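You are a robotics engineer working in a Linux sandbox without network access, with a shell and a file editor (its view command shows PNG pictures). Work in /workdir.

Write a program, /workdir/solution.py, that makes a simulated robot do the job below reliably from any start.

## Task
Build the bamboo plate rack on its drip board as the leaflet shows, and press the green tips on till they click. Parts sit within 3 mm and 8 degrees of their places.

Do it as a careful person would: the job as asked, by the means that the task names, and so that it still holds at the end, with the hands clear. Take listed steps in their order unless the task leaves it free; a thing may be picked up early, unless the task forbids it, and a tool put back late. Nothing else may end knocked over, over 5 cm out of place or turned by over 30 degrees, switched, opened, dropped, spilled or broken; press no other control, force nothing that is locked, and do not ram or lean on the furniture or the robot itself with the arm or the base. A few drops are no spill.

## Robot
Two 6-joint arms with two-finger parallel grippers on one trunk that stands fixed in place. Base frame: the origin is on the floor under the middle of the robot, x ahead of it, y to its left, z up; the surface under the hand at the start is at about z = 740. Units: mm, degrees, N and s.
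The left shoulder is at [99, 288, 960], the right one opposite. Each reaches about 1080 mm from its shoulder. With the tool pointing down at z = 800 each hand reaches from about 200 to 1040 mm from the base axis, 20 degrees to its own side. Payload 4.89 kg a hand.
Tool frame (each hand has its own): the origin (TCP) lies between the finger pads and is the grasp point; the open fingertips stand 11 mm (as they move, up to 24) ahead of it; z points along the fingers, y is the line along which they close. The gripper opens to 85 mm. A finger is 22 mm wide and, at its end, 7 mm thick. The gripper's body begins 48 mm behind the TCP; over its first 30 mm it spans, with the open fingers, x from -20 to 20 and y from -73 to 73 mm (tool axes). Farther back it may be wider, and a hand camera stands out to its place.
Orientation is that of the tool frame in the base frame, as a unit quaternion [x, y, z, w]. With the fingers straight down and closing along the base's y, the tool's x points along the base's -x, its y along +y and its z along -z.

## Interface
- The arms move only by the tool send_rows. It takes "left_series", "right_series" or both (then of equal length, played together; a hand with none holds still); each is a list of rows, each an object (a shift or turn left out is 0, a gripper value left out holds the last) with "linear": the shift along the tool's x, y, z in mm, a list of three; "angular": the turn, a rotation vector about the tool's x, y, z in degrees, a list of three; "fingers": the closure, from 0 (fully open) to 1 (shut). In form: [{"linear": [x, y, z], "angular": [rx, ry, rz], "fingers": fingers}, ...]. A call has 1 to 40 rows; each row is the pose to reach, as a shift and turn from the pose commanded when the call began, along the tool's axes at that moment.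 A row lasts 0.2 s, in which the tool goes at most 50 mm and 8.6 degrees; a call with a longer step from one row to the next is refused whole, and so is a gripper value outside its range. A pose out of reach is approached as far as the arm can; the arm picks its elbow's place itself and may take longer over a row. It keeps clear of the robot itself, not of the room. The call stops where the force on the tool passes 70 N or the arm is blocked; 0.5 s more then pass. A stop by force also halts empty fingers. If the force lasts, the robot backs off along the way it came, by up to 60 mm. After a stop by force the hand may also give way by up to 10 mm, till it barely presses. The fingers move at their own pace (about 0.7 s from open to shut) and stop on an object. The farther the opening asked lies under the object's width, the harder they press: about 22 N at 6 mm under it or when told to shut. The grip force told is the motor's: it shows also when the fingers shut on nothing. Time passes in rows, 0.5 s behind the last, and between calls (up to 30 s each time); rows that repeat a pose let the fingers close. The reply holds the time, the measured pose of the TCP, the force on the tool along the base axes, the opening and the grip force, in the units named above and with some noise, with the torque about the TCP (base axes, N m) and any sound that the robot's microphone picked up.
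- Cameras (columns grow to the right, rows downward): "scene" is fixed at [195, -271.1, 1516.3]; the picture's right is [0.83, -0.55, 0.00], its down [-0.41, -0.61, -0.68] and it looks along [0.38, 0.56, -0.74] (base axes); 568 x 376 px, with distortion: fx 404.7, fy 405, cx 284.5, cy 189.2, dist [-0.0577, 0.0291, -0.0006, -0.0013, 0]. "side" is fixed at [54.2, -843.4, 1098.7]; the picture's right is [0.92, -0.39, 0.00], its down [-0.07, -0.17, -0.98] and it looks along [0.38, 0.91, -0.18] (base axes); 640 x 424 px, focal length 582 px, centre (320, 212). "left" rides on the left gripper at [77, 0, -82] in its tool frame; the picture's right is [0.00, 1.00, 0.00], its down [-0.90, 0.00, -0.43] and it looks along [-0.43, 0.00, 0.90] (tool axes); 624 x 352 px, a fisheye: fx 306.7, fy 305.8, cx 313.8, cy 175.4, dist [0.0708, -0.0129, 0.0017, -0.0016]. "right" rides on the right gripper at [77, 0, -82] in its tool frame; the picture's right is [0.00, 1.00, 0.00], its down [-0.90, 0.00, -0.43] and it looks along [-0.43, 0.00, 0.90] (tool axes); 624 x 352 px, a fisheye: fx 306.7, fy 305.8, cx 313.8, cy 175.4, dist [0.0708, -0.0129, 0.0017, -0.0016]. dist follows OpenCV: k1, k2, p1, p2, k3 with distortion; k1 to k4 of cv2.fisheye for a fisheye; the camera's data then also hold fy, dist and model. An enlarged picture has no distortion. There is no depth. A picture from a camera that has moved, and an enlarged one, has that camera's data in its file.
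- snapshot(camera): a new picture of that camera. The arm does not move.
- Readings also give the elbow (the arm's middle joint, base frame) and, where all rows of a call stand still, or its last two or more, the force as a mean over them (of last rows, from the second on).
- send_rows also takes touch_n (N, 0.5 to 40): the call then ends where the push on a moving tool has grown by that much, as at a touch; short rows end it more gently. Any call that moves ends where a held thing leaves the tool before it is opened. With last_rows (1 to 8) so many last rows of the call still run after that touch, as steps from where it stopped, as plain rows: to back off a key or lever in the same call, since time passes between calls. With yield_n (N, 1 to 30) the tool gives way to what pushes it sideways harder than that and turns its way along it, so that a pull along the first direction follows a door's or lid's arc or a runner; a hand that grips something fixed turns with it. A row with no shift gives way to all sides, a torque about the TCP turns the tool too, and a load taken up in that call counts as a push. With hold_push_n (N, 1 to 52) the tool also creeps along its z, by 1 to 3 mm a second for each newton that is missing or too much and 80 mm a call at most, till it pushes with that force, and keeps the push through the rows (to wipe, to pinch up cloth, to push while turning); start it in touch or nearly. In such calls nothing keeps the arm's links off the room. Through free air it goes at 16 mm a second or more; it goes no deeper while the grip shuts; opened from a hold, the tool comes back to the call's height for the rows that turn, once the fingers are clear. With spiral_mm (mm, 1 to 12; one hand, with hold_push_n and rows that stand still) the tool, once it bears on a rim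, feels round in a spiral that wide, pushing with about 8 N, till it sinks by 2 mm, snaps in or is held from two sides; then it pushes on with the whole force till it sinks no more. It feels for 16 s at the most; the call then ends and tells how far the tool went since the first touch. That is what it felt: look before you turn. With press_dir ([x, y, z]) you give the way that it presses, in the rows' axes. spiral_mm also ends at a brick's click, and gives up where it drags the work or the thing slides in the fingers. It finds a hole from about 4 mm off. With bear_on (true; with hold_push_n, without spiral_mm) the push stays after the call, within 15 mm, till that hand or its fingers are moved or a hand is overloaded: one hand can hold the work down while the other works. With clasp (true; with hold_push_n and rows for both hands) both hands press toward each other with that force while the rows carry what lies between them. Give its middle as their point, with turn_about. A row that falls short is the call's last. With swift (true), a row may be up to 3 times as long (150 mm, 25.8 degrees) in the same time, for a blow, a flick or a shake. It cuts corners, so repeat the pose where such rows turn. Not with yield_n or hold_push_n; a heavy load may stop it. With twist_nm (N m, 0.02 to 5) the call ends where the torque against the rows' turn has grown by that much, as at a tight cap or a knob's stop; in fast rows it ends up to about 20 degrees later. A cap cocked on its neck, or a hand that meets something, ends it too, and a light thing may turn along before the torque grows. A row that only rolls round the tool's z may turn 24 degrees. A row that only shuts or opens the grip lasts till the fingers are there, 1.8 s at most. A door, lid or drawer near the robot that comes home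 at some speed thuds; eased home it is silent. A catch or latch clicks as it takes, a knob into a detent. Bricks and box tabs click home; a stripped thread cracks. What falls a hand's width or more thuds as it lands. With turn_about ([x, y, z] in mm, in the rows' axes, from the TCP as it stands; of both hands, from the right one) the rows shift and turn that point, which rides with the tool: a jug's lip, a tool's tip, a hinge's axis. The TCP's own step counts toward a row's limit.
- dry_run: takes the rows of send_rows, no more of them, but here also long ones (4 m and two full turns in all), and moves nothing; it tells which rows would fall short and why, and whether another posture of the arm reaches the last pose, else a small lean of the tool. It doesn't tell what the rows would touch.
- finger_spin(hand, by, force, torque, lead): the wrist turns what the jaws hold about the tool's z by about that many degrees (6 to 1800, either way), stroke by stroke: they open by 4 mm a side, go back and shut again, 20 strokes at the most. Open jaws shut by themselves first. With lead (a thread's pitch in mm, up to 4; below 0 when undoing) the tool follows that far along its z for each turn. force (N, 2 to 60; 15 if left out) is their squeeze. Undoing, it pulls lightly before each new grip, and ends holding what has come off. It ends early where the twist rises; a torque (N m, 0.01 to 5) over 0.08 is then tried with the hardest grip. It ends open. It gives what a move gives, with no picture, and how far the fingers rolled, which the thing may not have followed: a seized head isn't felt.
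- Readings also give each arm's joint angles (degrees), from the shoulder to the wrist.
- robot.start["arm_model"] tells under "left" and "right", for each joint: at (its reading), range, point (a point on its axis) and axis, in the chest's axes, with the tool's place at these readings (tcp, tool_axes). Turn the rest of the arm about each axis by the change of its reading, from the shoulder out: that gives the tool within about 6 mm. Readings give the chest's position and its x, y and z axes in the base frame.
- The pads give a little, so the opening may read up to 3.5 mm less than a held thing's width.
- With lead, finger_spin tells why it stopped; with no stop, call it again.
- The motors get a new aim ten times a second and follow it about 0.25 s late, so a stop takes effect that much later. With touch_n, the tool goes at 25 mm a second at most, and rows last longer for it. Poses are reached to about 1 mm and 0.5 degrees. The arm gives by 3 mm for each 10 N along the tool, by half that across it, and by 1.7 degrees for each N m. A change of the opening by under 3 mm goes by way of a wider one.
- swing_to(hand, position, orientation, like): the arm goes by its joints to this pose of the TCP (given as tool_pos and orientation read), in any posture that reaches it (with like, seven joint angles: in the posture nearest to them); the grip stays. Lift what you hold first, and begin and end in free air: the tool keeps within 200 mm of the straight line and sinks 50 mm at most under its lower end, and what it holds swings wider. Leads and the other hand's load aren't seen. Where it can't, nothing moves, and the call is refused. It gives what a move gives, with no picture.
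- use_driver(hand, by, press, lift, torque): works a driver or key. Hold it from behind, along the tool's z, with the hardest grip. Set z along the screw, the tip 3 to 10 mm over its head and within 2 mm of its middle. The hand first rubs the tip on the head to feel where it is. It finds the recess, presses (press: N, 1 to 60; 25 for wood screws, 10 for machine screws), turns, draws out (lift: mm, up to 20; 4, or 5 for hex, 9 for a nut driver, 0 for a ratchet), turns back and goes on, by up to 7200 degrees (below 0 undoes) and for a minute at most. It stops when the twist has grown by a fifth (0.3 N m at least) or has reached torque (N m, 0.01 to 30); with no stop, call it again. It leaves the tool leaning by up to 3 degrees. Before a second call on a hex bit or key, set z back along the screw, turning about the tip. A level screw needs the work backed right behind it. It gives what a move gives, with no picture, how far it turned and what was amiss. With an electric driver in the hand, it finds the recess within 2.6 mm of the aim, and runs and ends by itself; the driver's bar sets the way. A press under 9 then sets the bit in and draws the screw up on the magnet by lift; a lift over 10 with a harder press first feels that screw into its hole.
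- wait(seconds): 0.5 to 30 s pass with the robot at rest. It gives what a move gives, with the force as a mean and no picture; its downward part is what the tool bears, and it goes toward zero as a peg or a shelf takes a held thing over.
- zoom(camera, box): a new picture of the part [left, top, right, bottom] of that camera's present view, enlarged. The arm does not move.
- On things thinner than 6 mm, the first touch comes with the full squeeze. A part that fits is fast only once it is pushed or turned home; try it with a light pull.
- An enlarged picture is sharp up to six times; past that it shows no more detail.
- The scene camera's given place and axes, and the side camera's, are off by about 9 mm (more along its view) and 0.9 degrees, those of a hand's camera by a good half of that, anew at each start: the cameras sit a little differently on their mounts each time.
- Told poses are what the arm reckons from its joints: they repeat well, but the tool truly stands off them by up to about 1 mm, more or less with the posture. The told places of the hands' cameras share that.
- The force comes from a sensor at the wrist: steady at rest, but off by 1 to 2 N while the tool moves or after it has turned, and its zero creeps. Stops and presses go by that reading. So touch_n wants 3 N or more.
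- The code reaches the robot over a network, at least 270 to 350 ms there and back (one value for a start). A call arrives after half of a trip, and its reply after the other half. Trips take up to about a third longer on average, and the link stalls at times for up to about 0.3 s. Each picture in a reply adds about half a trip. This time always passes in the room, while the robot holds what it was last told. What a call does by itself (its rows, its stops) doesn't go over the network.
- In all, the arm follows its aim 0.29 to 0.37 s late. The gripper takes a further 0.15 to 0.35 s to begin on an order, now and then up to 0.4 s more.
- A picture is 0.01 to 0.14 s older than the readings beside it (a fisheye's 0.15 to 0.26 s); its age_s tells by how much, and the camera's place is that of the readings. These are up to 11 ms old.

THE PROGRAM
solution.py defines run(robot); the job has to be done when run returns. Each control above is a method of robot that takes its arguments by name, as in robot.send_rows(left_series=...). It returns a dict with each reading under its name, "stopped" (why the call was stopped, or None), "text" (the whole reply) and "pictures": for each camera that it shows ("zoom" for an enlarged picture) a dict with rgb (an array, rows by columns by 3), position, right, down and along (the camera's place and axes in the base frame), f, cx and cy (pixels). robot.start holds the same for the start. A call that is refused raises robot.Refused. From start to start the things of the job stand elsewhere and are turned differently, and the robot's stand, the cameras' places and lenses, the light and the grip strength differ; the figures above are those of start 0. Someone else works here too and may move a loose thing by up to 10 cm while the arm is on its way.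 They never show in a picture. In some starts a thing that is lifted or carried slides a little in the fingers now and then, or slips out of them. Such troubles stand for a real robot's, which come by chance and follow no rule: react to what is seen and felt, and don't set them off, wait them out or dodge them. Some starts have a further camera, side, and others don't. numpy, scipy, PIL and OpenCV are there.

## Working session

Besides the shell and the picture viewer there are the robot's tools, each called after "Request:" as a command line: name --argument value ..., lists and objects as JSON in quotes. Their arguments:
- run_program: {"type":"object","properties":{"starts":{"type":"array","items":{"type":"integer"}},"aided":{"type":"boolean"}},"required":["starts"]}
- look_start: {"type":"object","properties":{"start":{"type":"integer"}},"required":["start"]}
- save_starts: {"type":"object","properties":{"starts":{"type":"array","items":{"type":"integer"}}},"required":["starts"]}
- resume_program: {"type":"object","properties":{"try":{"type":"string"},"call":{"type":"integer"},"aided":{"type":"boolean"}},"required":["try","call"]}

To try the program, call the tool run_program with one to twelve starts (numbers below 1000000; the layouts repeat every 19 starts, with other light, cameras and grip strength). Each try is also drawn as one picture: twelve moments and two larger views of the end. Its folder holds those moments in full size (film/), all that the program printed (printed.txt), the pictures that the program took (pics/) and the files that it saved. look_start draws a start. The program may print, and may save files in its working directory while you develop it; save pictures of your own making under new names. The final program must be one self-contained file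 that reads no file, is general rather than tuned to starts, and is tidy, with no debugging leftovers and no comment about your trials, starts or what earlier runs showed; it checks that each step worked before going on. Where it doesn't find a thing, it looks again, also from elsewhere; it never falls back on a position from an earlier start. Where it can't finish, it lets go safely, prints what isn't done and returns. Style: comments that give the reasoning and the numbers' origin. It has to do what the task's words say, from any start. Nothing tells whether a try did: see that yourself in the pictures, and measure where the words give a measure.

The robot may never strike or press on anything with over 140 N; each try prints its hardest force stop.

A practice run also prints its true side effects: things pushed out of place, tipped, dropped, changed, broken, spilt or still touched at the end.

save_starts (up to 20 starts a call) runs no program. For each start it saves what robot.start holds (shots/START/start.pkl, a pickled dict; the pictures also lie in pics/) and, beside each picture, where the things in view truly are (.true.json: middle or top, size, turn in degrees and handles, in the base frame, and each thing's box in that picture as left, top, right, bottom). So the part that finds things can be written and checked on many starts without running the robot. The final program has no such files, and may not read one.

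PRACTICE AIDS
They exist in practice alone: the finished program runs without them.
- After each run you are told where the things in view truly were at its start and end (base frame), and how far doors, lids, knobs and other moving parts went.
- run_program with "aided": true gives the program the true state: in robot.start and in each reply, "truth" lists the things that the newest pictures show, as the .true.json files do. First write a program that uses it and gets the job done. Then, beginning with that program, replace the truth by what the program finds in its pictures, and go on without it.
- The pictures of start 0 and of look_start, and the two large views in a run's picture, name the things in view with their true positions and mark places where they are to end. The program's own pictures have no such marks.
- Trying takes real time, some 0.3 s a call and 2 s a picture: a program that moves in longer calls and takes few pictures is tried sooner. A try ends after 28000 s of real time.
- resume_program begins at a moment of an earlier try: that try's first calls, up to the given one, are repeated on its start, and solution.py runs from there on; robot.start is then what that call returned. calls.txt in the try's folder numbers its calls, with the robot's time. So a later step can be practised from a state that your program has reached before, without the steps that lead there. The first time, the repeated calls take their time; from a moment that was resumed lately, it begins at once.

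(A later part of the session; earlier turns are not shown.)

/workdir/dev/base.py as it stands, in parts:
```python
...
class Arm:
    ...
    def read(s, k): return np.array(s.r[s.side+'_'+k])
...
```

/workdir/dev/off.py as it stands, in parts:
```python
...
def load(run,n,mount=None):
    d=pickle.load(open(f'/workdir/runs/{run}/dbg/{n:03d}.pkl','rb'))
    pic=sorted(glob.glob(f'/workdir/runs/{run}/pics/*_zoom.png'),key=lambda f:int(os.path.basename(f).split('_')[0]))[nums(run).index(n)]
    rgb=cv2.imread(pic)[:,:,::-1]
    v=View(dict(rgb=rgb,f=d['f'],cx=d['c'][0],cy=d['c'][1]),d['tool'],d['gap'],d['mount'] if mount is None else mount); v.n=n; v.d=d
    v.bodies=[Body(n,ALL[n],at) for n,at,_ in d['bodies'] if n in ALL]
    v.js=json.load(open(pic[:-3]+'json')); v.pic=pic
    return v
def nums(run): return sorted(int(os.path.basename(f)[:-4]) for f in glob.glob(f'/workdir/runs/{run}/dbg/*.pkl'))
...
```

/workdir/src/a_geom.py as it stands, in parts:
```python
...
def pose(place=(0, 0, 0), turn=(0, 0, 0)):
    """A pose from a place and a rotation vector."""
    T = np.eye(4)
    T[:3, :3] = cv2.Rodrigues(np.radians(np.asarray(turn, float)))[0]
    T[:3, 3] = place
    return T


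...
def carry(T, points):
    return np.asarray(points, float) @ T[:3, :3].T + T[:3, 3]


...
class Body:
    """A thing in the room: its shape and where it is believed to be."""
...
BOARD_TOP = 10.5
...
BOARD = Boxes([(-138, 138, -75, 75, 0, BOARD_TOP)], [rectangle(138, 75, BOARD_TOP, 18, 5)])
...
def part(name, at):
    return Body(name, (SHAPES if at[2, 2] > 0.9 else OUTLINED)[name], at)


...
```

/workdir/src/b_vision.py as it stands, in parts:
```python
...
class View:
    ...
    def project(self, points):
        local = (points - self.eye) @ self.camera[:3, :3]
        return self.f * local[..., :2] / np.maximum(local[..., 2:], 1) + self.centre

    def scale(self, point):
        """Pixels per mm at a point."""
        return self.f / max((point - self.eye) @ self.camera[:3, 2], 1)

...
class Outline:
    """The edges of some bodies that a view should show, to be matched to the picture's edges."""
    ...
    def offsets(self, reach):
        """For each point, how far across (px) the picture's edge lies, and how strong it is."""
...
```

```bash
cd /workdir && cat src/e_build.py
```

```text
# ---------------------------------------------------------------- gripping

Hold = collections.namedtuple('Hold', 'point axis width spare depth cost')
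Grasp = collections.namedtuple('Grasp', 'tool width opening cost firm')
MAKESHIFT = 30         # a hold of this cost only serves to bring a part to a better place
AMPLE = 8.0            # room to spare beyond this is no better


def holds_of(body):
    """Where the pads may hold a part: a point and the closing axis in the part's frame, the width
    there, how much wider the fingers come, and how far under the point they may reach."""
    if body.name not in HOLES:
        up = body.at[2, :3]
        headings = range(0, 180, 15) if abs(up[2]) > 0.9 else [heading(up) + 90]
        width, spare, depth, heights = {
            'short peg': (12, 12, 16, (63, 45, 25)), 'tall peg': (12, 12, 13, (104, 70, 35)),
            'tip': (17, 14, 7, (8,)), 'spoon pot': (56, 18, 16, (66, 45, 20))}[body.name]
        return [Hold(z * Z, carry(spin(Z, a), X), width, spare, depth, cost)
                for z, cost in zip(heights, (0, 20, MAKESHIFT)) for a in headings]
    half, _, top = body.shape.bounds[1]
    holds = []
    for x in (0, -20, 20, half - 10, 10 - half, *((-50, 50) if body.name == 'long rail' else ())):
        cost = abs(x) / 2 if abs(x) <= 20 else MAKESHIFT + abs(x) / 4
        holds += [Hold((x, 0, 10), Y, 18, spare, 8, cost + more) for spare, more in ((20, 0), (9, 8))]
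        holds.append(Hold((x, 0, top / 2), Z, top, 14, 8, MAKESHIFT + cost))
        # Along the wall the hand has to lean sideways; the beam then rolls a little in the grip.
        holds += [Hold((x, 0, 10), carry(spin(X, roll), axis), 21, 10, 1, 2 * MAKESHIFT + cost + abs(roll))
                  for axis in (Y, Z) for roll in (-20, -10, 10, 20)]
    if body.name == 'cross bar' and body.at[2, 2] > 0.9:
        # Lengthwise, with the fingers in the notches: the hand can then lean away from the wall.
        holds.append(Hold((0, 0, 16), X, 65.4, 6, 4.5, 10))
        holds += [Hold((x, 0, 16), X, 13.7, 6, 4.5, MAKESHIFT + 20) for x in (-58.15, 58.15)]
    return holds


def grasps_of(body):
    """All ways to grip a part as it lies, as poses of the tool in the part's frame."""
    grasps = []
    for hold in holds_of(body):
        point, axis = carry(body.at, hold.point), body.at[:3, :3] @ hold.axis
        if abs(axis[2]) > 0.5:
            continue
        # The fingertips stay 2.5 mm above the part's underside, and so above what it lies on.
        below = np.arange(0, hold.depth + 2.6, 0.5)
        depth = below[body.distance(point - np.outer(below, Z)) < 0.1].max() - 2.5
        for side, pitch in itertools.product((axis, -axis), (0, 10, 20, 30, 38, 45, 52, 60)):
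            ahead = unit(np.cross(Z, side))
            frame = pose(point)
            frame[:3, :3] = np.c_[ahead, side, np.cross(ahead, side)]
            # A pad, 22 wide, leans on its lower corner; its cut at the point's level is centred.
            p = np.radians(max(pitch, 0.01))
            corner = (depth * np.tan(p) - min(depth / np.tan(p), 22 / np.cos(p) - depth * np.tan(p))) / 2
            # Drawn back, the other corner stays off the table when the part is turned over.
            for sign, back in itertools.product((1, -1) if pitch else (1,),
                                                (0, 10) if pitch == 45 else (0,)):
                tool = (frame @ shift(sign * (corner - back), 0, depth) @ spin(Y, sign * pitch)
                        @ shift(sign * 11, 0, -fingertip(hold.width)))
                # Leaning one way brings the camera over the part, the other way down beside it.
                cost = hold.cost + pitch * (0.3 if sign > 0 else 0.45) + 2 * back
                grasps.append(Grasp(inv(body.at) @ tool, hold.width, hold.width + hold.spare, cost,
                                    hold.cost < MAKESHIFT and not back))
    return grasps


def turns_of(name):
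    """The turns about its z that leave a part looking the same."""
    return [spin(Z, a) for a in range(0, 360, 180 if name in HOLES else 15)]


# ---------------------------------------------------------------- building

# A part's place in the rack: locate() gives its pose from those of the guides it is set on,
# and it meets them depth mm above that.
Seat = collections.namedtuple('Seat', 'name guides locate depth')


# How closely a part is aimed (mm, degrees) and how far aside it is tried after a miss. Chamfers
# lead pins and tenons in from 1.4 mm off and the ring has 1 mm to spare, a half-lap just 0.3 mm.
AIMS = {'cross bar': (0.5, 0.4, 1.2), 'long rail': (0.25, 0.13, 0.4), 'short peg': (0.45, 9, 1.2),
        'tall peg': (0.45, 9, 1.2), 'tip': (0.45, 9, 1.2), 'spoon pot': (0.4, 9, 1.0)}


class GiveUp(Exception):
    """The job cannot be finished."""


class Builder(Worker):
    """Picks parts up and sets them into the rack."""

    def __init__(self, robot):
        super().__init__(robot)
        self.failed = []       # poses of the tool in which a grasp went wrong

    def room_for(self, tool, gap):
        """Room to spare for the hand as it comes straight down to a pose; negative if none."""
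        if angle_between(tool[:3, 2], -Z) > 62 or self.planner.clearance(tool, gap) < 0:
            return -1.0
        return min(AMPLE, *(self.planner.clearance(shift(z=up) @ tool, gap)
                            for up in (7, 25, 50)))

    def wrist_travel(self, start, goal):
        postures = [self.planner.linkage.posture(tool) for tool in (start, goal)]
        return abs(postures[0][0] - postures[1][0]) / 40 if all(postures) else 10.0

    def best_place(self, places, grasp, start):
        """Of the poses in which a part may be put, the best for this grasp, and its merit."""
        best = None, -np.inf
        for cost, k in sorted((self.wrist_travel(start, at @ grasp.tool), k) for k, at in enumerate(places)):
            if AMPLE - cost <= best[1]:
                break
            room = self.room_for(places[k] @ grasp.tool, grasp.opening)
            if room >= 0 and room - cost > best[1]:
                best = places[k], room - cost
        return best

    def spare_places(self, name):
        """Lists of poses at the clearest spot of the table, those nearest to upright first."""
        spots = carry(self.mat, list(itertools.product(range(-270, -40, 15), range(-200, 130, 15), [12])))
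        room = np.min([body.distance(spots, 115.0) for body in self.bodies[1:]], axis=0)
        spot = spots[np.argmax(room - norm(spots - carry(self.mat, (-130, 0, 0)), axis=1) / 20)]
        for rank in resting_poses(name):
            places = [pose((*spot[:2], self.table), a * Z) @ rest for rest in rank for a in range(0, 360, 20)]
            skin = SHAPES[name].skin()
            yield [at for at in places
                   if all(body.distance(carry(at, skin)).min() > 8 for body in self.bodies[1:])]

    def plan(self, body, seat):
        """A grasp and where it takes the part: to its seat (None) if any grasp can, else to a
        spare place, where it lies clear or better turned. None if it cannot be gripped."""
        def cost(grasp):
            tool = body.at @ grasp.tool
            failures = sum(norm(tool[:3, 3] - failed[:3, 3]) < 8 and norm(turn_of(tool @ inv(failed))) < 25
                           for failed in self.failed)
            return grasp.cost + self.wrist_travel(self.arm.aim, tool) + 15 * failures

        @functools.cache
        def room_at_part(k):
            tool, gap = body.at @ grasps[k].tool, grasps[k].opening
            if body.distance(carry(tool, hand_skin(round(gap))[:, :3])).min() < 1:
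                return -1.0
            return self.room_for(tool, gap)

        grasps = grasps_of(body)
        ranking = sorted((cost(grasp), k) for k, grasp in enumerate(grasps))
        seated = [seat.locate() @ turn for turn in turns_of(body.name)]
        with self.without(body):
            for places in itertools.chain([seated], self.spare_places(body.name)):
                best, most = None, -np.inf
                for price, k in ranking:
                    if 2 * AMPLE - price < most + 3:
                        break
                    if ((grasps[k].firm or places is not seated)
                            and room_at_part(k) >= max(0, most + 2 + price - AMPLE)):
                        place, merit = self.best_place(places, grasps[k], body.at @ grasps[k].tool)
                        if merit + room_at_part(k) - price > most:
                            best, most = (grasps[k], place), merit + room_at_part(k) - price
                if best:
                    return best[0], None if places is seated else best[1]
        return None

    @contextlib.contextmanager
    def without(self, body):
        """Leaves a body out of the planning for a while."""
        self.bodies.remove(body)
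        try:
            yield
        finally:
            self.bodies.append(body)

    def draw_out(self, body):
        """Where the fingers have no room beside a part, their shut tips bear lightly on its top
        and draw it some 20 mm toward the open. What rolls goes half as far as the hand."""
        rolls = body.name not in HOLES and abs(body.at[2, 2]) < 0.9
        angles = heading(body.at[:3, 2]) + np.array([-90, 90]) if rolls else range(0, 360, 30)
        above = body.middle + np.outer(np.arange(0, 60, 0.5), Z)
        top = above[body.distance(above) < 0.1][-1]
        options = []
        with self.without(body):
            for angle in angles:
                way = carry(spin(Z, angle), X)
                # Only what stands beside the part counts, not what it lies on.
                waist = body.skin[body.skin[:, 2] > body.middle[2] - 1] + 20 * way
                ring = (waist[:, None] + circle(0 * Z, 14, 8)[:, :3]).reshape(-1, 3)
                crowding = np.mean([other.distance(ring) < 0 for other in self.bodies], axis=1).sum()
                for turn, pitch in itertools.product((0, 180), span(45, 15)):
                    tool = (pose(top + 11 * abs(np.sin(np.radians(pitch))) * Z - 9 * rolls * way)
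                            @ attitude(angle + turn) @ spin(Y, pitch) @ shift(z=-fingertip(0)))
                    stroke = (36 if rolls else 22) * way
                    if min(self.room_for(pose(k * stroke + 2 * Z) @ tool, 0) for k in (0, 0.5, 1)) >= 0:
                        options.append((500 * crowding + abs(pitch) + self.wrist_travel(self.arm.aim, tool),
                                        tool, stroke))
        if not options:
            raise Mishap(f'the {body.name} is out of the reach of the fingers')
        _, tool, stroke = min(options, key=lambda option: option[0])
        self.go(shift(z=15) @ tool, 0)
        if self.arm.slide(-19 * Z, 8, touch_n=4):
            self.arm.slide(-0.8 * Z)       # the arm gives 0.3 mm a newton
            self.arm.slide(stroke, 20, rest=3)
        self.arm.slide(15 * Z, 30)
        self.lose(body, f'the {body.name} had to be drawn into the open first')

    def pick(self, body, grasp):
        arm = self.arm
        tool = body.at @ grasp.tool
        rise = self.rise(body, tool)
        self.go(shift(z=rise) @ tool, grasp.opening)
        # A last look from close by, for the part may have been moved since it was seen.
        if not self.confirm(self.look_at(body), body):
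            if body in self.stock:
                self.relocate(self.stock)
            self.lose(body, f'the {body.name} is not where it was')
        tool = body.at @ grasp.tool
        self.failed.append(tool)
        must(arm.play([shift(z=rise - 14) @ tool]))
        if arm.slide((14 - rise) * Z, 25, touch_n=5):
            if arm.measured[2, 3] > tool[2, 3] + 2.5:
                self.lose(body, f'the fingers met something at the {body.name}')
            arm.slide(2 * Z)
        arm.grip(0)
        if not -4 < arm.gap - grasp.width < (2.5 if grasp.firm else 6):
            arm.grip(grasp.opening)
            self.lose(body, f'the fingers missed the {body.name}')
        self.failed.pop()
        self.forget(body)
        # The closing fingers centre the part between them.
        off = carry(inv(tool), arm.measured[:3, 3])
        self.held, self.grasp = body, grasp._replace(tool=grasp.tool @ shift(off[0], 0, off[2]))
        must(arm.slide(30 * Z, 60))

    @staticmethod
    def rise(body, tool):
        """How far the hand has to rise from a part till its fingertips are 25 mm above it."""
        tips = carry(tool, 24 * Z)
        near = body.skin[norm((body.skin - tips)[:, :2], axis=1) < 45]
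        return max(near[:, 2].max(initial=0) - tips[2], 15) + 25

    def confirm(self, view, body):
        """Fits a loose part anew; False if it is not within a few mm of where it was."""
        twist = 3 if body.name in HOLES or abs(body.at[2, 2]) < 0.9 else 0
        return fit_on_table(view, [body], self.others(body), 1.5, 4, twist) > 0.5

    def measure_held(self, view):
        """Finds how the part sits between the pads: it can only slide and turn in their plane."""
        body = self.held = part(self.held.name, view.tool @ inv(self.grasp.tool))
        pads = view.tool @ shift(z=12)
        merit = fit([view], [body], self.bodies, pads, (0.7, 0.3, 1, 0.3, 0.5, 0.3), 1.2)
        if merit < 0.75:
            slid = part(body.name, body.at)
            for reach, step in ((14, 2), (2.5, 0.7)):
                moves = grid_of_moves(pads, span(reach, step), [0], span(reach, step), [0],
                                      span(1.7 * reach, step), [0])
                search([view], [slid], self.bodies, moves, step)
            other = fit([view], [slid], self.bodies, pads, (2, 0.3, 2, 0.3, 2, 0.3), 1.2)
            if other > merit + 0.1:
                body.at, merit = slid.at, other
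        if merit < 0.45:
            raise Mishap(f'the {body.name} does not show in the fingers as it should')
        self.grasp = self.grasp._replace(tool=inv(body.at) @ view.tool)

    def hover(self, seat, place):
        """A pose near the seat from which the camera sees past the held part to the guides."""
        best, most = None, -np.inf
        for up, x, y in itertools.product((20, 45, 130), (0, -30, -70), (0, -35, 35)):
            if 0.8 - up / 400 - np.hypot(x, y) / 250 <= most:
                continue
            tool = place @ self.grasp.tool
            aside = tool[:3, :2] @ (x, y)
            tool = shift(*aside[:2], seat.depth + up) @ tool
            if self.planner.clearance(tool, self.arm.gap, load=self.load()) < 3:
                continue
            eye = (tool @ self.mount)[:3, 3]
            marks = np.vstack([carry(guide.at, guide.shape.edges(carry(inv(guide.at), eye))[:, :3])
                               for guide in seat.guides])
            marks = marks[part(seat.name, place).distance(marks) < 30]
            seen = in_sight(marks, eye, [Body('hand', hand_shape(self.arm.gap), tool),
                                         part(seat.name, tool @ inv(self.grasp.tool)),
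                                         *self.others(*seat.guides)])
            merit = min(seen.mean(), 0.8) - up / 400 - np.hypot(x, y) / 250
            if merit > most:
                best, most = tool, merit
        if best is None:
            raise Mishap(f'there is no room over the place of the {seat.name}')
        return best

    def line_up(self, seat):
        """Measures the held part and its guides in one picture, so that the errors of the camera
        and the arm drop out; gives the tool's pose for the part at home."""
        turns = [seat.locate() @ turn for turn in turns_of(seat.name)]
        place, _ = self.best_place(turns, self.grasp, self.arm.aim)
        if place is None:
            raise Mishap(f'the {seat.name} cannot be set in as it is held')
        turn = inv(seat.locate()) @ place
        self.go(self.hover(seat, place))
        self.held.at = self.arm.aim @ inv(self.grasp.tool)
        foot = part(seat.name, place).skin
        view = self.look_over(np.vstack([foot[foot[:, 2] < place[2, 3] + 25], self.held.skin]), 20)
        self.measure_held(view)
        merit = self.track_rack(view, place)
        if seat.guides[0].name in SHAPES:
            merit = min(self.refit(view, guide) for guide in seat.guides)
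        if merit < 0.45:
            self.relocate(self.rack)
            raise Mishap(f'the place of the {seat.name} was not where it had been')
        return seat.locate() @ turn @ self.grasp.tool

    def track_rack(self, view, near):
        """The board lies loose, so all that is built on it may have slid a little."""
        firm = [body for body in self.rack if body.name in ('board', 'ring', 'pin', *HOLES)]
        frame, others, before = pose(near[:3, 3]), self.others(*firm), firm[0].at
        if Outline(view, firm, others).agreement() < 0.45:
            moves = grid_of_moves(frame, span(4, 0.7), span(4, 0.7), [0], [0], [0], span(1, 0.5))
            search([view], firm, others, moves, 0.7)
        merit = fit([view], firm, others, frame, (1, 1, 0, 0, 0, 0.2), 1.2)
        if merit < 0.45:
            move_bodies(firm, before @ inv(firm[0].at))
        move_bodies([body for body in self.rack if body not in firm], firm[0].at @ inv(before))
        return merit

    def refit(self, view, body):
        """Fits a built-in part within its play: a peg can lean, the others can lie a little aside."""
        others, leans = self.others(body), body.name in TENON
        if Outline(view, [body], others).agreement() < 0.6:
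            aside, lean = span(0 if leans else 3, 0.5), span(2.5 if leans else 0, 0.25)
            search([view], [body], others, grid_of_moves(body.at, aside, aside, [0], lean, lean, [0]), 0.5)
        play = (0.3, 0.3, 0, 1, 1, 0) if leans else (1, 1, 0, 0, 0, 0.2)
        return fit([view], [body], others, body.at, play, 1.2)

    def feel_home(self, seat, home):
        """Lowers the part until it bears. Stopped high, it stands on a rim, and is lifted and tried
        a little aside; rubbing it about would drag the loose board along."""
        arm = self.arm
        slack, twist_slack, step = AIMS[seat.name]
        above = shift(z=seat.depth + 3) @ home
        self.go(shift(z=8) @ above)
        # A single picture is least sure along the tool's x, so that way is tried first.
        level = spin(Z, yaw_and_lean(home)[0])
        for x, y in ((0, 0), (0, 0), (1, 0), (-1, 0), (0, 1), (0, -1)):
            arm.settle(pose(carry(level, (step * x, step * y, 0))) @ above, inv(self.grasp.tool)[:3, 3],
                       slack, twist_slack)
            touched = arm.slide(-(seat.depth + 10) * Z, 9, touch_n=7)
            short = arm.measured[2, 3] - home[2, 3]
            if seat.name == 'tip':
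                for force in (12, 20):
                    if not arm.heard_snap and touched and short < 5.5 and self.holding():
                        arm.slide(-12 * Z, 6, touch_n=force)
                if arm.heard_snap:
                    return
            elif touched and abs(short) < 3 and self.holding():
                return
            if not self.holding():
                raise Mishap(f'the {seat.name} slipped from the fingers')
            must(arm.slide((above[2, 3] - arm.aim[2, 3]) * Z, 60))
            if short < 5:      # no rim is as low as this: the part has slid in the fingers
                break
        raise Mishap(f'the {seat.name} did not go home')

    def set_in(self, seat):
        self.feel_home(seat, self.line_up(seat))
        body = self.let_go(seat.locate(), self.rack)
        view = self.look_at(body)
        self.track_rack(view, body.at)
        if self.refit(view, body) < 0.35:
            body.at = seat.locate()
            if self.refit(self.look_down(body.middle, 150), body) < 0.35:
                self.lose(body, f'the {body.name} does not show in its place')
        return body

    def let_go(self, at, group):
        body, self.held = part(self.held.name, at), None
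        self.arm.grip(self.grasp.opening)
        self.bodies.append(body)
        group.append(body)
        self.arm.slide(self.rise(body, self.arm.aim) * Z, 100)
        return body

    def put_down(self, place):
        self.go(shift(z=25) @ place @ self.grasp.tool)
        if place[2, 2] < 0.9:
            # On an end or a round side it has to be set down truly level, or it topples or rolls.
            self.held.at = self.arm.aim @ inv(self.grasp.tool)
            with contextlib.suppress(Mishap):
                self.measure_held(self.look_at(self.held))
            self.go(shift(z=25) @ place @ self.grasp.tool)
        self.arm.slide(-32 * Z, 12, touch_n=4)
        self.let_go(place, self.loose)
        self.loose.insert(0, self.loose.pop())

    def put_aside(self):
        """Lays the held part on the table, whichever way up the grasp allows."""
        for places in self.spare_places(self.held.name):
            place, _ = self.best_place(places, self.grasp, self.arm.aim)
            if place is not None:
                return self.put_down(place)
        raise Mishap(f'there is no place to put the {self.held.name} down')

    def holding(self):
        return self.held is not None and self.arm.gap > min(self.grasp.width - 5, 12)

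    def recover(self):
        """Lifts the hand clear after a mishap, and takes note if the part has fallen."""
        self.arm.wait()
        self.arm.aim = self.arm.measured
        if self.held and not self.holding():
            self.lost.append(part(self.held.name, self.arm.aim @ inv(self.grasp.tool)))
            self.held = None
        if self.planner.linkage.posture(shift(z=30) @ self.arm.aim):
            self.arm.slide(30 * Z, 60)

    def take(self, seat):
        """Picks up a part for the seat; False if it could only be brought to a better place."""
        while self.lost:
            body = self.lost.pop()
            self.hunt(body.name, [body.at, seat.locate()])
        if all(body.name != seat.name for body in self.loose):
            self.hunt(seat.name, [])
        bodies = [body for body in self.loose if body.name == seat.name]
        if not bodies:
            raise GiveUp(f'no {seat.name} is to be found')
        for body in bodies:
            plan = self.plan(body, seat)
            if plan is not None:
                grasp, place = plan
                self.pick(body, grasp)
                if place is not None:
                    self.put_down(place)
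                return place is None
            if body.name in TENON:     # a fallen peg is freed before others are set in around it
                break
        self.draw_out(bodies[0])

    def install(self, seat):
        misses = 0
        for _ in range(14):
            try:
                if self.held is None:
                    misses = 0
                    if not self.take(seat):
                        continue
                misses += 1
                if misses % 4:
                    return self.set_in(seat)
                self.put_aside()       # three misses with one grasp: take it afresh
            except Mishap as mishap:
                print(f'Trying again: {mishap}')
                self.recover()
        raise GiveUp(f'a {seat.name} could not be set in')

    def build(self):
        _, ring, *pins = self.rack

        def bar_seat(pair):
            return Seat('cross bar', pair, lambda: pair[0].at @ shift(y=17) @ spin(Z, 90), 9)

        def rail_seat(side):
            def locate():
                a, b = (carry(bar.at, (side * 42, 0, 0)) for bar in bars)
                return pose((a + b) / 2, heading(b - a) * Z)
            return Seat('long rail', bars, locate, 20)

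        def peg_seat(name, rail, x):
            return Seat(name, [rail], lambda: rail.at @ shift(x, 0, 22 - TENON[name]), TENON[name])

        def tip_seat(peg):
            return Seat('tip', [peg], lambda: pose(carry(peg.at, 120 * Z)), 8)

        bars = [self.install(bar_seat(pair)) for pair in (pins[:2], pins[2:])]
        # The far side first, so that the hand need not reach over what it has built.
        sides = sorted((-1, 1), key=lambda side: -rail_seat(side).locate()[0, 3])
        rails = [self.install(rail_seat(side)) for side in sides]
        for rail, x in itertools.product(rails, (-38, 0, 38)):
            self.install(peg_seat('short peg', rail, x))
        posts = [self.install(peg_seat('tall peg', rail, x)) for rail in rails for x in (-76, 76)]
        for peg in posts:
            self.install(tip_seat(peg))
        self.install(Seat('spoon pot', [ring], lambda: ring.at, 9))

    def withdraw(self):
        """Lets go of what is still held, and takes the hand up and away from the work."""
        if self.held is not None:
            try:
                self.put_aside()
            except Mishap:
                self.arm.slide(-250 * Z, 25, touch_n=4)
                self.arm.grip(self.grasp.opening)
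                self.held = None
                self.arm.slide(60 * Z)
        with contextlib.suppress(Mishap):
            self.go(pose((520, 220, self.table + 330)) @ DOWN, OPEN)


def run(robot):
    # The right hand is not needed, and waits out of the left one's way.
    right = Arm(robot, 'right')
    right.slide(np.array([450, -450, 1080]) - right.aim[:3, 3], 230)
    builder = Builder(robot)
    try:
        builder.get_bearings()
        builder.survey()
        builder.build()
    except (GiveUp, Mishap) as reason:
        print(f'Stopped: {reason}')
    builder.withdraw()
    built = collections.Counter(body.name for body in builder.rack)
    left = [f'{count - built[name]} x {name}' for name, count in COUNTS.items() if built[name] < count]
    print('Not set in: ' + ', '.join(left) if left else 'The rack is built.')
```

```bash
cd /workdir && cat dev/debug.py dev/build.sh dev/off.py dev/ed.py dev/tile.py dev/x.py dev/stop4.py; for s in 9 115; do echo == $s; cat runs/014_start$s/log.txt | cut -c1-220 | head -60; done
```

```text
# ================= development hooks (never part of the final program)
import os as _os, pickle as _pk, sys as _sys, time as _time, traceback as _tb
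np.set_printoptions(precision=2, suppress=True, linewidth=170)
_S = dict(n=0, w=None, calls=0, truth=None)
def _desc(b): return f'{b.name}({b.at[0,3]:.1f},{b.at[1,3]:.1f},{b.at[2,3]:.1f}|{heading(b.at[:3,0]):.1f} t{angle_between(b.at[:3,2],Z):.1f})'
def _log(*a): print('  .', *a, flush=True)
def _draw(v, groups, others=()):
    im = np.clip(v.rgb[:, :, ::-1], 0, 255).astype(np.uint8).copy() if not hasattr(v, 'im') else v.im
    for g in groups:
        o = Outline(v, g, others)
        if not o.usable: continue
        sl = max(.8, .3*o.scale); off, st = o.offsets(3*sl)
        for p, d, s in zip(o.pixels, off, st):
            cv2.circle(im, tuple(np.round(p*16).astype(int)), 18, (255, 0, 0) if abs(d) < sl and s > FAINT_EDGE else (0, 0, 255), -1, cv2.LINE_AA, 4)
    v.im = im
    _os.makedirs('dbg', exist_ok=True); cv2.imwrite(f'dbg/{v.n:03d}.jpg', im, [1, 88])
_fit0 = fit
def fit(views, bodies, others, frame, play, reach=2.0):
    view = views[0]
    before = bodies[0].at.copy()
    r = _fit0(views, bodies, others, frame, play, reach)
    names = [f.name for f in _tb.extract_stack()]
    if not any(n in names for n in ('find_beams', 'find_green', 'hole_pixels')):
        d = inv(frame) @ bodies[0].at @ inv(before) @ frame
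        _log(f'fit v{view.n} {_desc(bodies[0])} x{len(bodies)} agree {r:.2f} moved', d[:3, 3], turn_of(d))
        for v in views: _draw(v, [bodies], others)
    return r
_zoom0 = Worker.zoom
def _zoom(self, box):
    v = _zoom0(self, box); _S['w'] = self; v.n = _S['calls']
    _os.makedirs('dbg', exist_ok=True)
    _pk.dump(dict(tool=v.tool, gap=self.arm.gap, mount=self.mount.copy(), f=v.f, c=v.centre, table=self.table, mat=self.mat,
                  bodies=[(b.name, b.at, b in self.rack) for b in self.bodies], held=self.held and self.held.name, in_hand=self.grasp and inv(self.grasp.tool), truth=_S['truth']), open(f'dbg/{v.n:03d}.pkl', 'wb'))
    return v
Worker.zoom = _zoom
def _wrap(cls, name, before=None, after=None):
    f0 = getattr(cls, name)
    def f(self, *a, **k):
        if before: before(self, *a, **k)
        r = f0(self, *a, **k)
        if after: after(self, r, *a, **k)
        return r
    setattr(cls, name, f)
_wrap(Worker, 'calibrate', after=lambda s, r, *a: _log('calib', r, (inv(s.nominal)@s.mount)[:3, 3], turn_of(inv(s.nominal)@s.mount), 'table', round(s.table, 2)))
_wrap(Worker, 'map_room', after=lambda s, r, *a: _log('room', r, r and ('wall', s.bodies[0].shape.low[1, 1])))
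_wrap(Worker, 'survey', after=lambda s, r, *a: len(s.rack) == 6 and _log('survey', s.missing(), [_desc(b) for b in s.loose if 'peg' not in b.name or b.at[2, 2] < .9]))
_wrap(Builder, 'install', before=lambda s, seat: print(f'== {seat.name} call {_S["calls"]} t={s.arm.reply["time"]}', flush=True))
def _mh0(s, *a): _S['ih'] = inv(s.grasp.tool)
def _mh1(s, r, *a):
    s.in_hand = inv(s.grasp.tool); d = shift(z=-12) @ s.in_hand @ inv(_S['ih']) @ shift(z=12); _log('in hand moved', d[:3, 3], turn_of(d), 'foot', s.in_hand[:3, 3]-_S['ih'][:3, 3])
_wrap(Builder, 'measure_held', _mh0, _mh1)
def _pl(s, r, body, seat):
    if r is None: return _log('plan NONE', _desc(body))
    g = r[0]; t = body.at @ g.tool; y, l = yaw_and_lean(t)
    _log('plan', _desc(body), f'w{g.width} cost {g.cost:.0f} yaw {y:.0f} lean', l[:2].round(), 'at', g.tool[:3, 3].round(1), 'to', 'seat' if r[1] is None else _desc(part(body.name, r[1])))
_wrap(Builder, 'plan', after=_pl)
_wrap(Builder, 'line_up', after=lambda s, r, seat: _log('home', r[:3, 3], 'yaw', round(yaw_and_lean(r)[0], 2), 'seat', _desc(part(seat.name, seat.locate()))))
_wrap(Builder, 'feel_home', after=lambda s, r, seat, home: _log('short', round(s.arm.measured[2, 3] - home[2, 3], 1)))
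_wrap(Worker, 'examine', after=lambda s, r, name, g: _log('examine', _desc(part(name, g[0][0])), r and _desc(s.loose[0])))
def _state(s, seat):
    _pk.dump(dict(mount=s.mount, table=s.table, mat=s.mat, wall=s.bodies[0].shape.low[1, 1], aim=s.arm.aim, start={k: s.robot.start[k] for k in ('arm_model', 'chest position')},
        bodies=[(b.name, b.at, b in s.rack, b in s.stock, b in s.loose) for b in s.bodies[:2] + s.rack + [b for b in s.bodies[2:] if b not in s.rack]]), open(f'dbg/state_{len(s.rack) - 6:02d}_{_S["calls"]}.st', 'wb'))
    if len(s.rack) - 6 >= _STOP: raise GiveUp('dev stop')
_wrap(Builder, 'install', before=_state)
_STOP = 99
class _Robot:
    def __init__(s, r): s._r = r; s.start = r.start; s.Refused = r.Refused
    def __getattr__(s, n):
        def f(**k):
            r = getattr(s._r, n)(**k); _S['calls'] += 1
            if r.get('truth'):
                _S['truth'] = r['truth']
                for t in (r['truth']['things'] if isinstance(r['truth'], dict) else r['truth']):
                    K = _S.setdefault('known', []); c = np.array(t['centre']); w = _S['w']
                    if not any(n == t['name'] and norm(c - p) < 4 for n, p in K):
                        K.append((t['name'], c))
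                        if w and len(w.loose) + len(w.rack) > 22 and not (w.held and w.held.name == t['name']) and not any(b.name == t['name'] and norm(b.middle - c) < 3 for b in w.rack):
                            _log('TRUTH new', t['name'], t['centre'], t['yaw'], t['tilt'])
            if n == 'send_rows' and 'left_series' in k:
                o = {a: b for a, b in k.items() if a not in ('left_series', 'press_dir')}
                extra = [l for l in r['text'].split('\n') if not l.startswith(('time', 'left_', 'right_', 'chest', 'left joints', 'right joints'))]
                rows = k['left_series']
                if o or extra or (len(rows) == 1 and 'fingers' in rows[0]) or _VERBOSE:
                    _log(f'c{_S["calls"]} t{r["time"]} n{len(rows)}', o or '', 'p', r['left_tool_pos'], 'y%.2f' % yaw_and_lean(pose(turn=Rotation.from_quat(r['left_orientation']).as_rotvec(degrees=True)))[0], 'F', r['left_force'], 'gap', r['left_finger_gap'], ' | '.join(extra).replace('the force on the tool changed by as much as was asked; the commanded pose now lies on the row\'s line, as far along as the tool got', 'TOUCH')[:400])
            return r
        return f
_VERBOSE = False
_run0 = run
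def run(robot):
    t = _time.time(); c = _time.process_time()
    out = _sys.stdout; _sys.stdout = open('log.txt', 'w')
    try: _run0(_Robot(robot))
    except Exception: print(''.join(_tb.format_exc().splitlines(True)[-4:]))
    _sys.stdout.close(); _sys.stdout = out
    L = [l.replace('Trying again: ', '').replace('; the commanded pose is now the measured one', '') for l in open('log.txt') if not l.startswith(('  .', '==', 'Not set in'))]
    print(''.join(L[-12:])[-420:], f'real {_time.time()-t:.0f}s cpu {_time.process_time()-c:.0f}s')
#!/bin/bash
# build.sh [final] [extra files]
cd /workdir
if [ "$1" = final ]; then cat src/[a-z]_*.py > solution.py; else cat src/[a-z]_*.py dev/debug.py "$@" > solution.py; fi
python3 -m py_compile solution.py
import pickle,sys,json,glob,time,os
for f in sorted(glob.glob('/workdir/src/[a-z]_*.py')): exec(compile(open(f).read(),f,'exec'))
np.set_printoptions(precision=2,suppress=True,linewidth=160)
M0=shift(77, 0, -82) @ spin(Y, -25.56) @ spin(Z, 90)
ALL=dict(SHAPES,board=BOARD,ring=RING,pin=PIN,block=BLOCK,leaflet=LEAFLET)
def load(run,n,mount=None):
    d=pickle.load(open(f'/workdir/runs/{run}/dbg/{n:03d}.pkl','rb'))
    pic=sorted(glob.glob(f'/workdir/runs/{run}/pics/*_zoom.png'),key=lambda f:int(os.path.basename(f).split('_')[0]))[nums(run).index(n)]
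    rgb=cv2.imread(pic)[:,:,::-1]
    v=View(dict(rgb=rgb,f=d['f'],cx=d['c'][0],cy=d['c'][1]),d['tool'],d['gap'],d['mount'] if mount is None else mount); v.n=n; v.d=d
    v.bodies=[Body(n,ALL[n],at) for n,at,_ in d['bodies'] if n in ALL]
    v.js=json.load(open(pic[:-3]+'json')); v.pic=pic
    return v
def nums(run): return sorted(int(os.path.basename(f)[:-4]) for f in glob.glob(f'/workdir/runs/{run}/dbg/*.pkl'))
def draw(v,groups,others=(),up=1):
    im=np.clip(v.rgb[:,:,::-1],0,255).astype(np.uint8).copy()
    if up!=1: im=cv2.resize(im,None,fx=up,fy=up,interpolation=cv2.INTER_CUBIC)
    for g in groups:
        o=Outline(v,g,others)
        if not o.usable: continue
        sl=max(.8,.3*o.scale); off,st=o.offsets(3*sl)
        for p,d,s in zip(o.pixels,off,st):
            cv2.circle(im,tuple(np.round(((p+.5)*up-.5)*16).astype(int)),16,(255,0,0) if abs(d)<sl and s>FAINT_EDGE else (0,0,255),-1,cv2.LINE_AA,4)
    return im
def grid(ims,cols,size=None):
    if size: ims=[cv2.resize(i,(size,size),interpolation=cv2.INTER_AREA) for i in ims]
    while len(ims)%cols: ims=ims+[ims[0]*0]
    return np.vstack([np.hstack(ims[i:i+cols]) for i in range(0,len(ims),cols)])
def desc(b): return f'{b.name}({b.at[0,3]:.1f},{b.at[1,3]:.1f},{b.at[2,3]:.1f}|{heading(b.at[:3,0]):.1f} t{angle_between(b.at[:3,2],Z):.1f})'
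def sub(path, pairs):
    s=open(path).read()
    for a,b in pairs:
        assert a in s, (path,a)
        s=s.replace(a,b)
    open(path,'w').write(s)
def cut(path,a,b,new):
    s=open(path).read(); i=s.index(a); j=s.index(b,i) if b else len(s)
    open(path,'w').write(s[:i]+new+s[j:])
import sys, cv2, numpy as np
# tile.py out cols height files...
out,cols,h=sys.argv[1],int(sys.argv[2]),int(sys.argv[3])
ims=[]
for f in sys.argv[4:]:
    rot=f.endswith('@'); f=f.rstrip('@')
    im=cv2.imread(f)
    if rot: im=im[::-1,::-1].copy()
    im=cv2.resize(im,(int(im.shape[1]*h/im.shape[0]),h),interpolation=cv2.INTER_AREA if h<im.shape[0] else cv2.INTER_CUBIC)
    cv2.putText(im,f.split('/')[-1][:-4],(3,14),0,.5,(0,255,255),1)
    ims.append(im)
w=max(i.shape[1] for i in ims)
ims=[np.pad(i,((0,0),(0,w-i.shape[1]),(0,0))) for i in ims]
while len(ims)%cols: ims.append(ims[0]*0)
cv2.imwrite(out,np.vstack([np.hstack(ims[i:i+cols]) for i in range(0,len(ims),cols)]))
_VERBOSE=True
_STOP=4
== 9
  . fit v4 mat(625.1,227.2,740.0|-0.2 t0.0) x1 agree 0.91 moved [ 4.9  -0.02  0.  ] [ 0.    0.   -0.21]
  . fit v4 leaflet(822.3,228.9,742.0|-0.2 t60.0) x1 agree 0.77 moved [-1.24  1.84  0.  ] [-0.   -0.    0.01]
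  . room True ('wall', np.float64(323.0))
  . calib True [ 2.88 -3.77 -4.42] [-0.34  0.05 -0.02] table 739.43
  . fit v22 mat(622.4,230.2,739.4|-0.2 t0.0) x1 agree 0.93 moved [0.37 0.28 0.  ] [ 0.    0.   -0.15]
  . fit v22 leaflet(822.0,229.8,741.4|-0.2 t60.0) x1 agree 1.00 moved [-0.34 -0.12  0.  ] [-0.    0.   -0.05]
  . room True ('wall', np.float64(327.0))
  . fit v25 board(711.6,246.5,739.4|87.3 t0.0) x1 agree 0.34 moved [2.2  1.18 0.  ] [0.   0.   0.26]
  . fit v28 mat(622.7,229.9,739.4|-0.2 t0.0) x1 agree 0.92 moved [3.96 0.32 0.  ] [ 0.    0.   -0.16]
  . fit v28 leaflet(822.7,230.2,741.4|-0.2 t60.0) x1 agree 1.00 moved [-2.74 -2.16  0.  ] [ 0.    0.   -0.09]
  . room True ('wall', np.float64(325.0))
  . calib True [ 2.95 -3.34 -4.45] [-0.29  0.02  0.05] table 739.33
  . fit v46 mat(622.5,230.2,739.3|-0.2 t0.0) x1 agree 0.90 moved [ 2.43 -1.49  0.  ] [ 0.   0.  -0.2]
  . fit v46 leaflet(822.4,230.4,741.3|-0.4 t60.0) x1 agree 1.00 moved [-1.35 -1.23  0.  ] [-0.  -0.  -0.2]
  . room True ('wall', np.float64(325.0))
  . fit v49 board(711.8,246.6,739.3|87.2 t0.0) x1 agree 0.34 moved [ 1.9 -0.   0. ] [0.   0.   0.17]
  . fit v52 mat(622.0,229.4,739.3|-0.2 t0.0) x1 agree 0.89 moved [3.67 1.24 0.  ] [ 0.    0.   -0.23]
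  . fit v52 leaflet(821.2,227.3,741.3|-0.3 t60.0) x1 agree 0.86 moved [-3.3  -0.33  0.  ] [-0.   -0.   -0.04]
  . room True ('wall', np.float64(325.0))
  . calib True [ 2.31 -4.22 -4.36] [-0.41  0.14  0.  ] table 739.29
  . fit v70 mat(622.6,230.5,739.3|-0.1 t0.0) x1 agree 0.91 moved [-0.1   0.73  0.  ] [ 0.    0.   -0.12]
  . fit v70 leaflet(822.0,228.8,741.3|-0.2 t60.0) x1 agree 1.00 moved [-0.94 -0.83  0.  ] [-0.  -0.  -0.1]
  . room True ('wall', np.float64(325.0))
  . fit v73 board(711.6,246.7,739.3|87.3 t0.0) x1 agree 0.34 moved [1.08 1.28 0.  ] [0.   0.   0.29]
Stopped: the work place was not recognised
Not set in: 2 x cross bar, 2 x long rail, 6 x short peg, 4 x tall peg, 4 x tip, 1 x spoon pot
== 115
  . fit v4 mat(667.3,229.7,740.0|0.0 t0.0) x1 agree 0.72 moved [4.62 0.14 0.  ] [0.   0.   0.02]
  . fit v4 leaflet(854.6,236.5,742.0|-4.1 t60.0) x1 agree 0.80 moved [-0.52  0.53  0.  ] [-0.  -0.  -0.1]
  . room True ('wall', np.float64(325.0))
  . calib True [ 1.3   5.43 -1.22] [-0.18 -0.24  0.02] table 739.94
  . fit v25 mat(673.3,229.9,739.9|-0.2 t0.0) x1 agree 0.82 moved [0.91 1.23 0.  ] [ 0.    0.   -0.17]
  . fit v25 leaflet(862.7,233.3,741.9|-4.1 t60.0) x1 agree 0.99 moved [-2.12 -1.37  0.  ] [-0.   -0.    0.06]
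  . room True ('wall', np.float64(325.0))
  . fit v28 board(742.7,240.0,739.9|92.6 t0.0) x1 agree 0.44 moved [-0.34  1.02  0.  ] [ 0.    0.   -0.44]
  . fit v31 mat(673.6,230.1,739.9|-0.2 t0.0) x1 agree 0.84 moved [ 3.17 -0.52  0.  ] [ 0.    0.   -0.17]
  . fit v31 leaflet(863.3,233.9,741.9|-4.2 t60.0) x1 agree 0.99 moved [-1.44 -4.1   0.  ] [-0. -0. -0.]
  . room True ('wall', np.float64(325.0))
  . calib True [ 1.08  5.66 -1.54] [-0.16 -0.21 -0.03] table 740.19
  . fit v52 mat(673.7,230.4,740.2|-0.1 t0.0) x1 agree 0.83 moved [4.67 1.95 0.  ] [ 0.   0.  -0.1]
  . fit v52 leaflet(863.7,234.3,742.2|-4.1 t60.0) x1 agree 1.00 moved [-2.37 -1.81  0.  ] [-0. -0.  0.]
  . room True ('wall', np.float64(325.0))
  . fit v55 board(742.6,239.8,740.2|92.7 t0.0) x1 agree 0.34 moved [-0.82  0.43  0.  ] [ 0.    0.   -0.32]
  . fit v58 mat(673.3,229.7,740.2|-0.1 t0.0) x1 agree 0.83 moved [3.63 0.44 0.  ] [ 0.    0.   -0.15]
  . fit v58 leaflet(863.1,232.1,742.2|-4.1 t60.0) x1 agree 0.99 moved [-1.67 -1.22 -0.  ] [ 0.   -0.    0.06]
  . room True ('wall', np.float64(325.0))
  . calib True [ 1.37  6.06 -1.62] [-0.11 -0.25 -0.01] table 740.3
  . fit v82 mat(673.0,229.7,740.3|-0.2 t0.0) x1 agree 0.82 moved [3.97 1.8  0.  ] [ 0.    0.   -0.15]
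  . fit v82 leaflet(862.6,232.0,742.3|-4.1 t60.0) x1 agree 0.97 moved [-1.54  0.01  0.  ] [-0.   -0.    0.04]
  . room True ('wall', np.float64(325.0))
  . fit v85 board(742.3,240.0,740.3|92.6 t0.0) x1 agree 0.39 moved [-0.04  2.22  0.  ] [ 0.    0.   -0.38]
Stopped: the work place was not recognised
Not set in: 2 x cross bar, 2 x long rail, 6 x short peg, 4 x tall peg, 4 x tip, 1 x spoon pot
```

```bash
cd /workdir && python3 dev/tile.py /tmp/a.png 2 624 runs/014_start9/dbg/025.jpg runs/014_start115/dbg/028.jpg; grep -h "fit v.* board(.* x1 " runs/014_*/log.txt | cut -c1-110
```

```text
  . fit v28 board(688.3,333.3,740.4|75.2 t0.0) x1 agree 0.50 moved [0.54 0.05 0.  ] [0.   0.   0.15]
  . fit v28 board(742.7,240.0,739.9|92.6 t0.0) x1 agree 0.44 moved [-0.34  1.02  0.  ] [ 0.    0.   -0.44]
  . fit v55 board(742.6,239.8,740.2|92.7 t0.0) x1 agree 0.34 moved [-0.82  0.43  0.  ] [ 0.    0.   -0.32]
  . fit v85 board(742.3,240.0,740.3|92.6 t0.0) x1 agree 0.39 moved [-0.04  2.22  0.  ] [ 0.    0.   -0.38]
  . fit v28 board(777.1,325.5,739.6|91.7 t0.0) x1 agree 0.50 moved [0.58 2.06 0.  ] [ 0.   0.  -1.3]
  . fit v28 board(714.0,263.7,740.3|91.1 t0.0) x1 agree 0.50 moved [-0.74  0.7   0.  ] [0.   0.   1.13]
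  . fit v28 board(660.5,365.9,739.4|87.5 t0.0) x1 agree 0.50 moved [1.8  1.19 0.  ] [0.   0.   0.55]
  . fit v25 board(711.6,246.5,739.4|87.3 t0.0) x1 agree 0.34 moved [2.2  1.18 0.  ] [0.   0.   0.26]
  . fit v49 board(711.8,246.6,739.3|87.2 t0.0) x1 agree 0.34 moved [ 1.9 -0.   0. ] [0.   0.   0.17]
  . fit v73 board(711.6,246.7,739.3|87.3 t0.0) x1 agree 0.34 moved [1.08 1.28 0.  ] [0.   0.   0.29]
```

View /tmp/a.png

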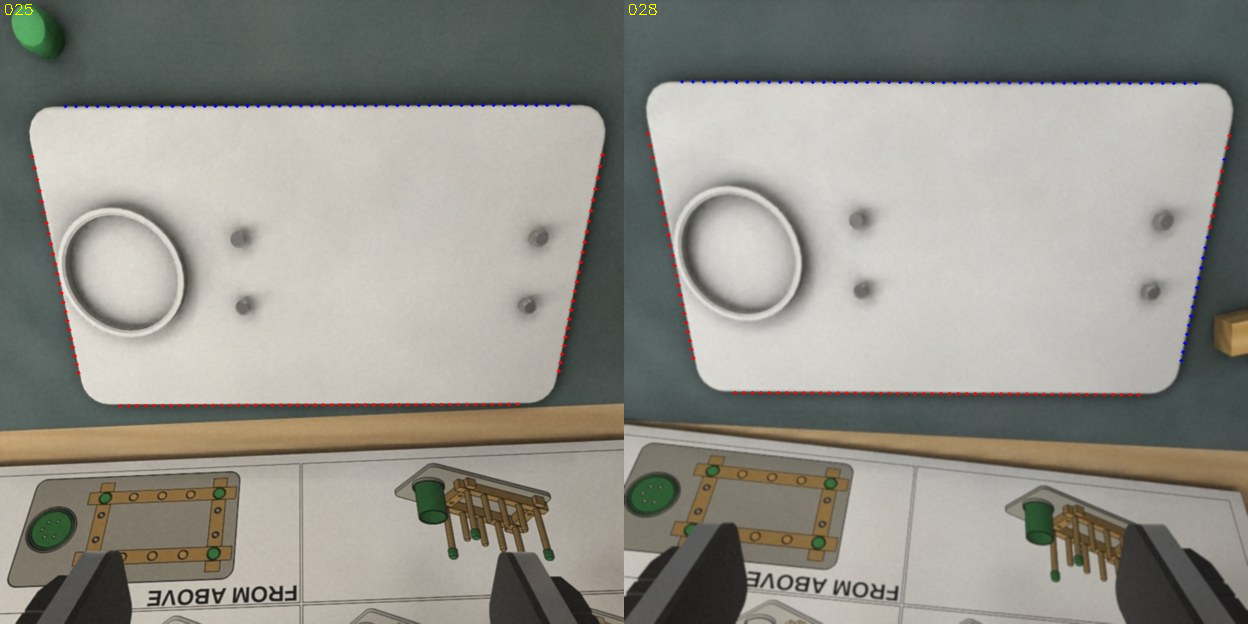

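```bash
cd /workdir && cat > dev/t6.py <<'EOF'
exec(open('dev/off.py').read())
# joint estimate of the board's edge: half sizes and height, from all views of several runs
for run in ['014_start114','014_start118','014_start120','014_start126']:
    vs=[load(run,n) for n in nums(run)]
    vs=[v for v in vs if any(b.name=='board' for b in v.bodies)]
    data=[]
    b0=[b for b in vs[0].bodies if b.name=='board'][0].at
    for v in vs:
        board=Body('board',BOARD,b0)
        oth=[b for b in v.bodies if b.name!='board']
        if v.d['held']: oth.append(part(v.d['held'],v.tool@v.d['in_hand']))
        o=Outline(v,[board],oth)
        if not o.usable: continue
        off,st=o.offsets(max(3,2.0*o.scale))
        k=st>10
        if k.sum()<10: continue
        data.append((v,carry(inv(b0),o.points[k]),o.pixels[k]+off[k,None]*o.across[k],o.across[k]))
    def res(p):
        r=[]
        for v,loc,px,ac in data:
            l=loc.copy(); ex=abs(l[:,0])>137; ey=abs(l[:,1])>74
            l[ex,0]+=np.sign(l[ex,0])*p[3]; l[ey,1]+=np.sign(l[ey,1])*p[4]; l[:,2]+=p[5]
            r.append(((v.project(carry(b0@pose((p[0],p[1],0),p[2]*Z),l))-px)*ac).sum(1)/v.scale(b0[:3,3]))
        return np.concatenate(r)
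    s=least_squares(res,np.zeros(6),loss='cauchy',f_scale=.3)
    print(run,len(data),s.x,np.median(abs(s.fun)),'table',vs[0].d['table'], 'edge z', b0[2,3]+BOARD_TOP+s.x[5])
EOF
python3 dev/t6.py; python3 - <<'EOF'
import json,glob
f=glob.glob('/workdir/shots/0/pics/*scene.true.json')[0]
for t in json.load(open(f))['things'] if isinstance(json.load(open(f)),dict) else json.load(open(f)):
    if 'board' in t['name']: print(t)
EOF
```

```text
014_start114 12 [-0.14 -0.06 -0.03 -0.45 -0.19 -0.85] 0.16917204086255372 table 740.3831724502415 edge z 750.035209467993
014_start118 21 [ 0.81 -0.3   0.07 -0.35 -0.29 -0.5 ] 0.18811407665109947 table 739.5998060696146 edge z 749.6029788942499
014_start120 18 [-0.33 -0.2   0.02 -0.25 -0.31 -0.36] 0.19788006505655867 table 740.2598674731828 edge z 750.4042066049066
014_start126 26 [-0.54  0.16  0.03 -0.28 -0.23 -0.61] 0.1411046986578682 table 739.3889647969916 edge z 749.2818777619597
{'name': 'drip board', 'centre': [689.0, 334.0, 750.0], 'size': [276.0, 150.0, 20.0], 'yaw': -105.0, 'tilt': 0, 'foot_top_z': [740.0, 760.0], 'box': [263, 132, 349, 214]}
```

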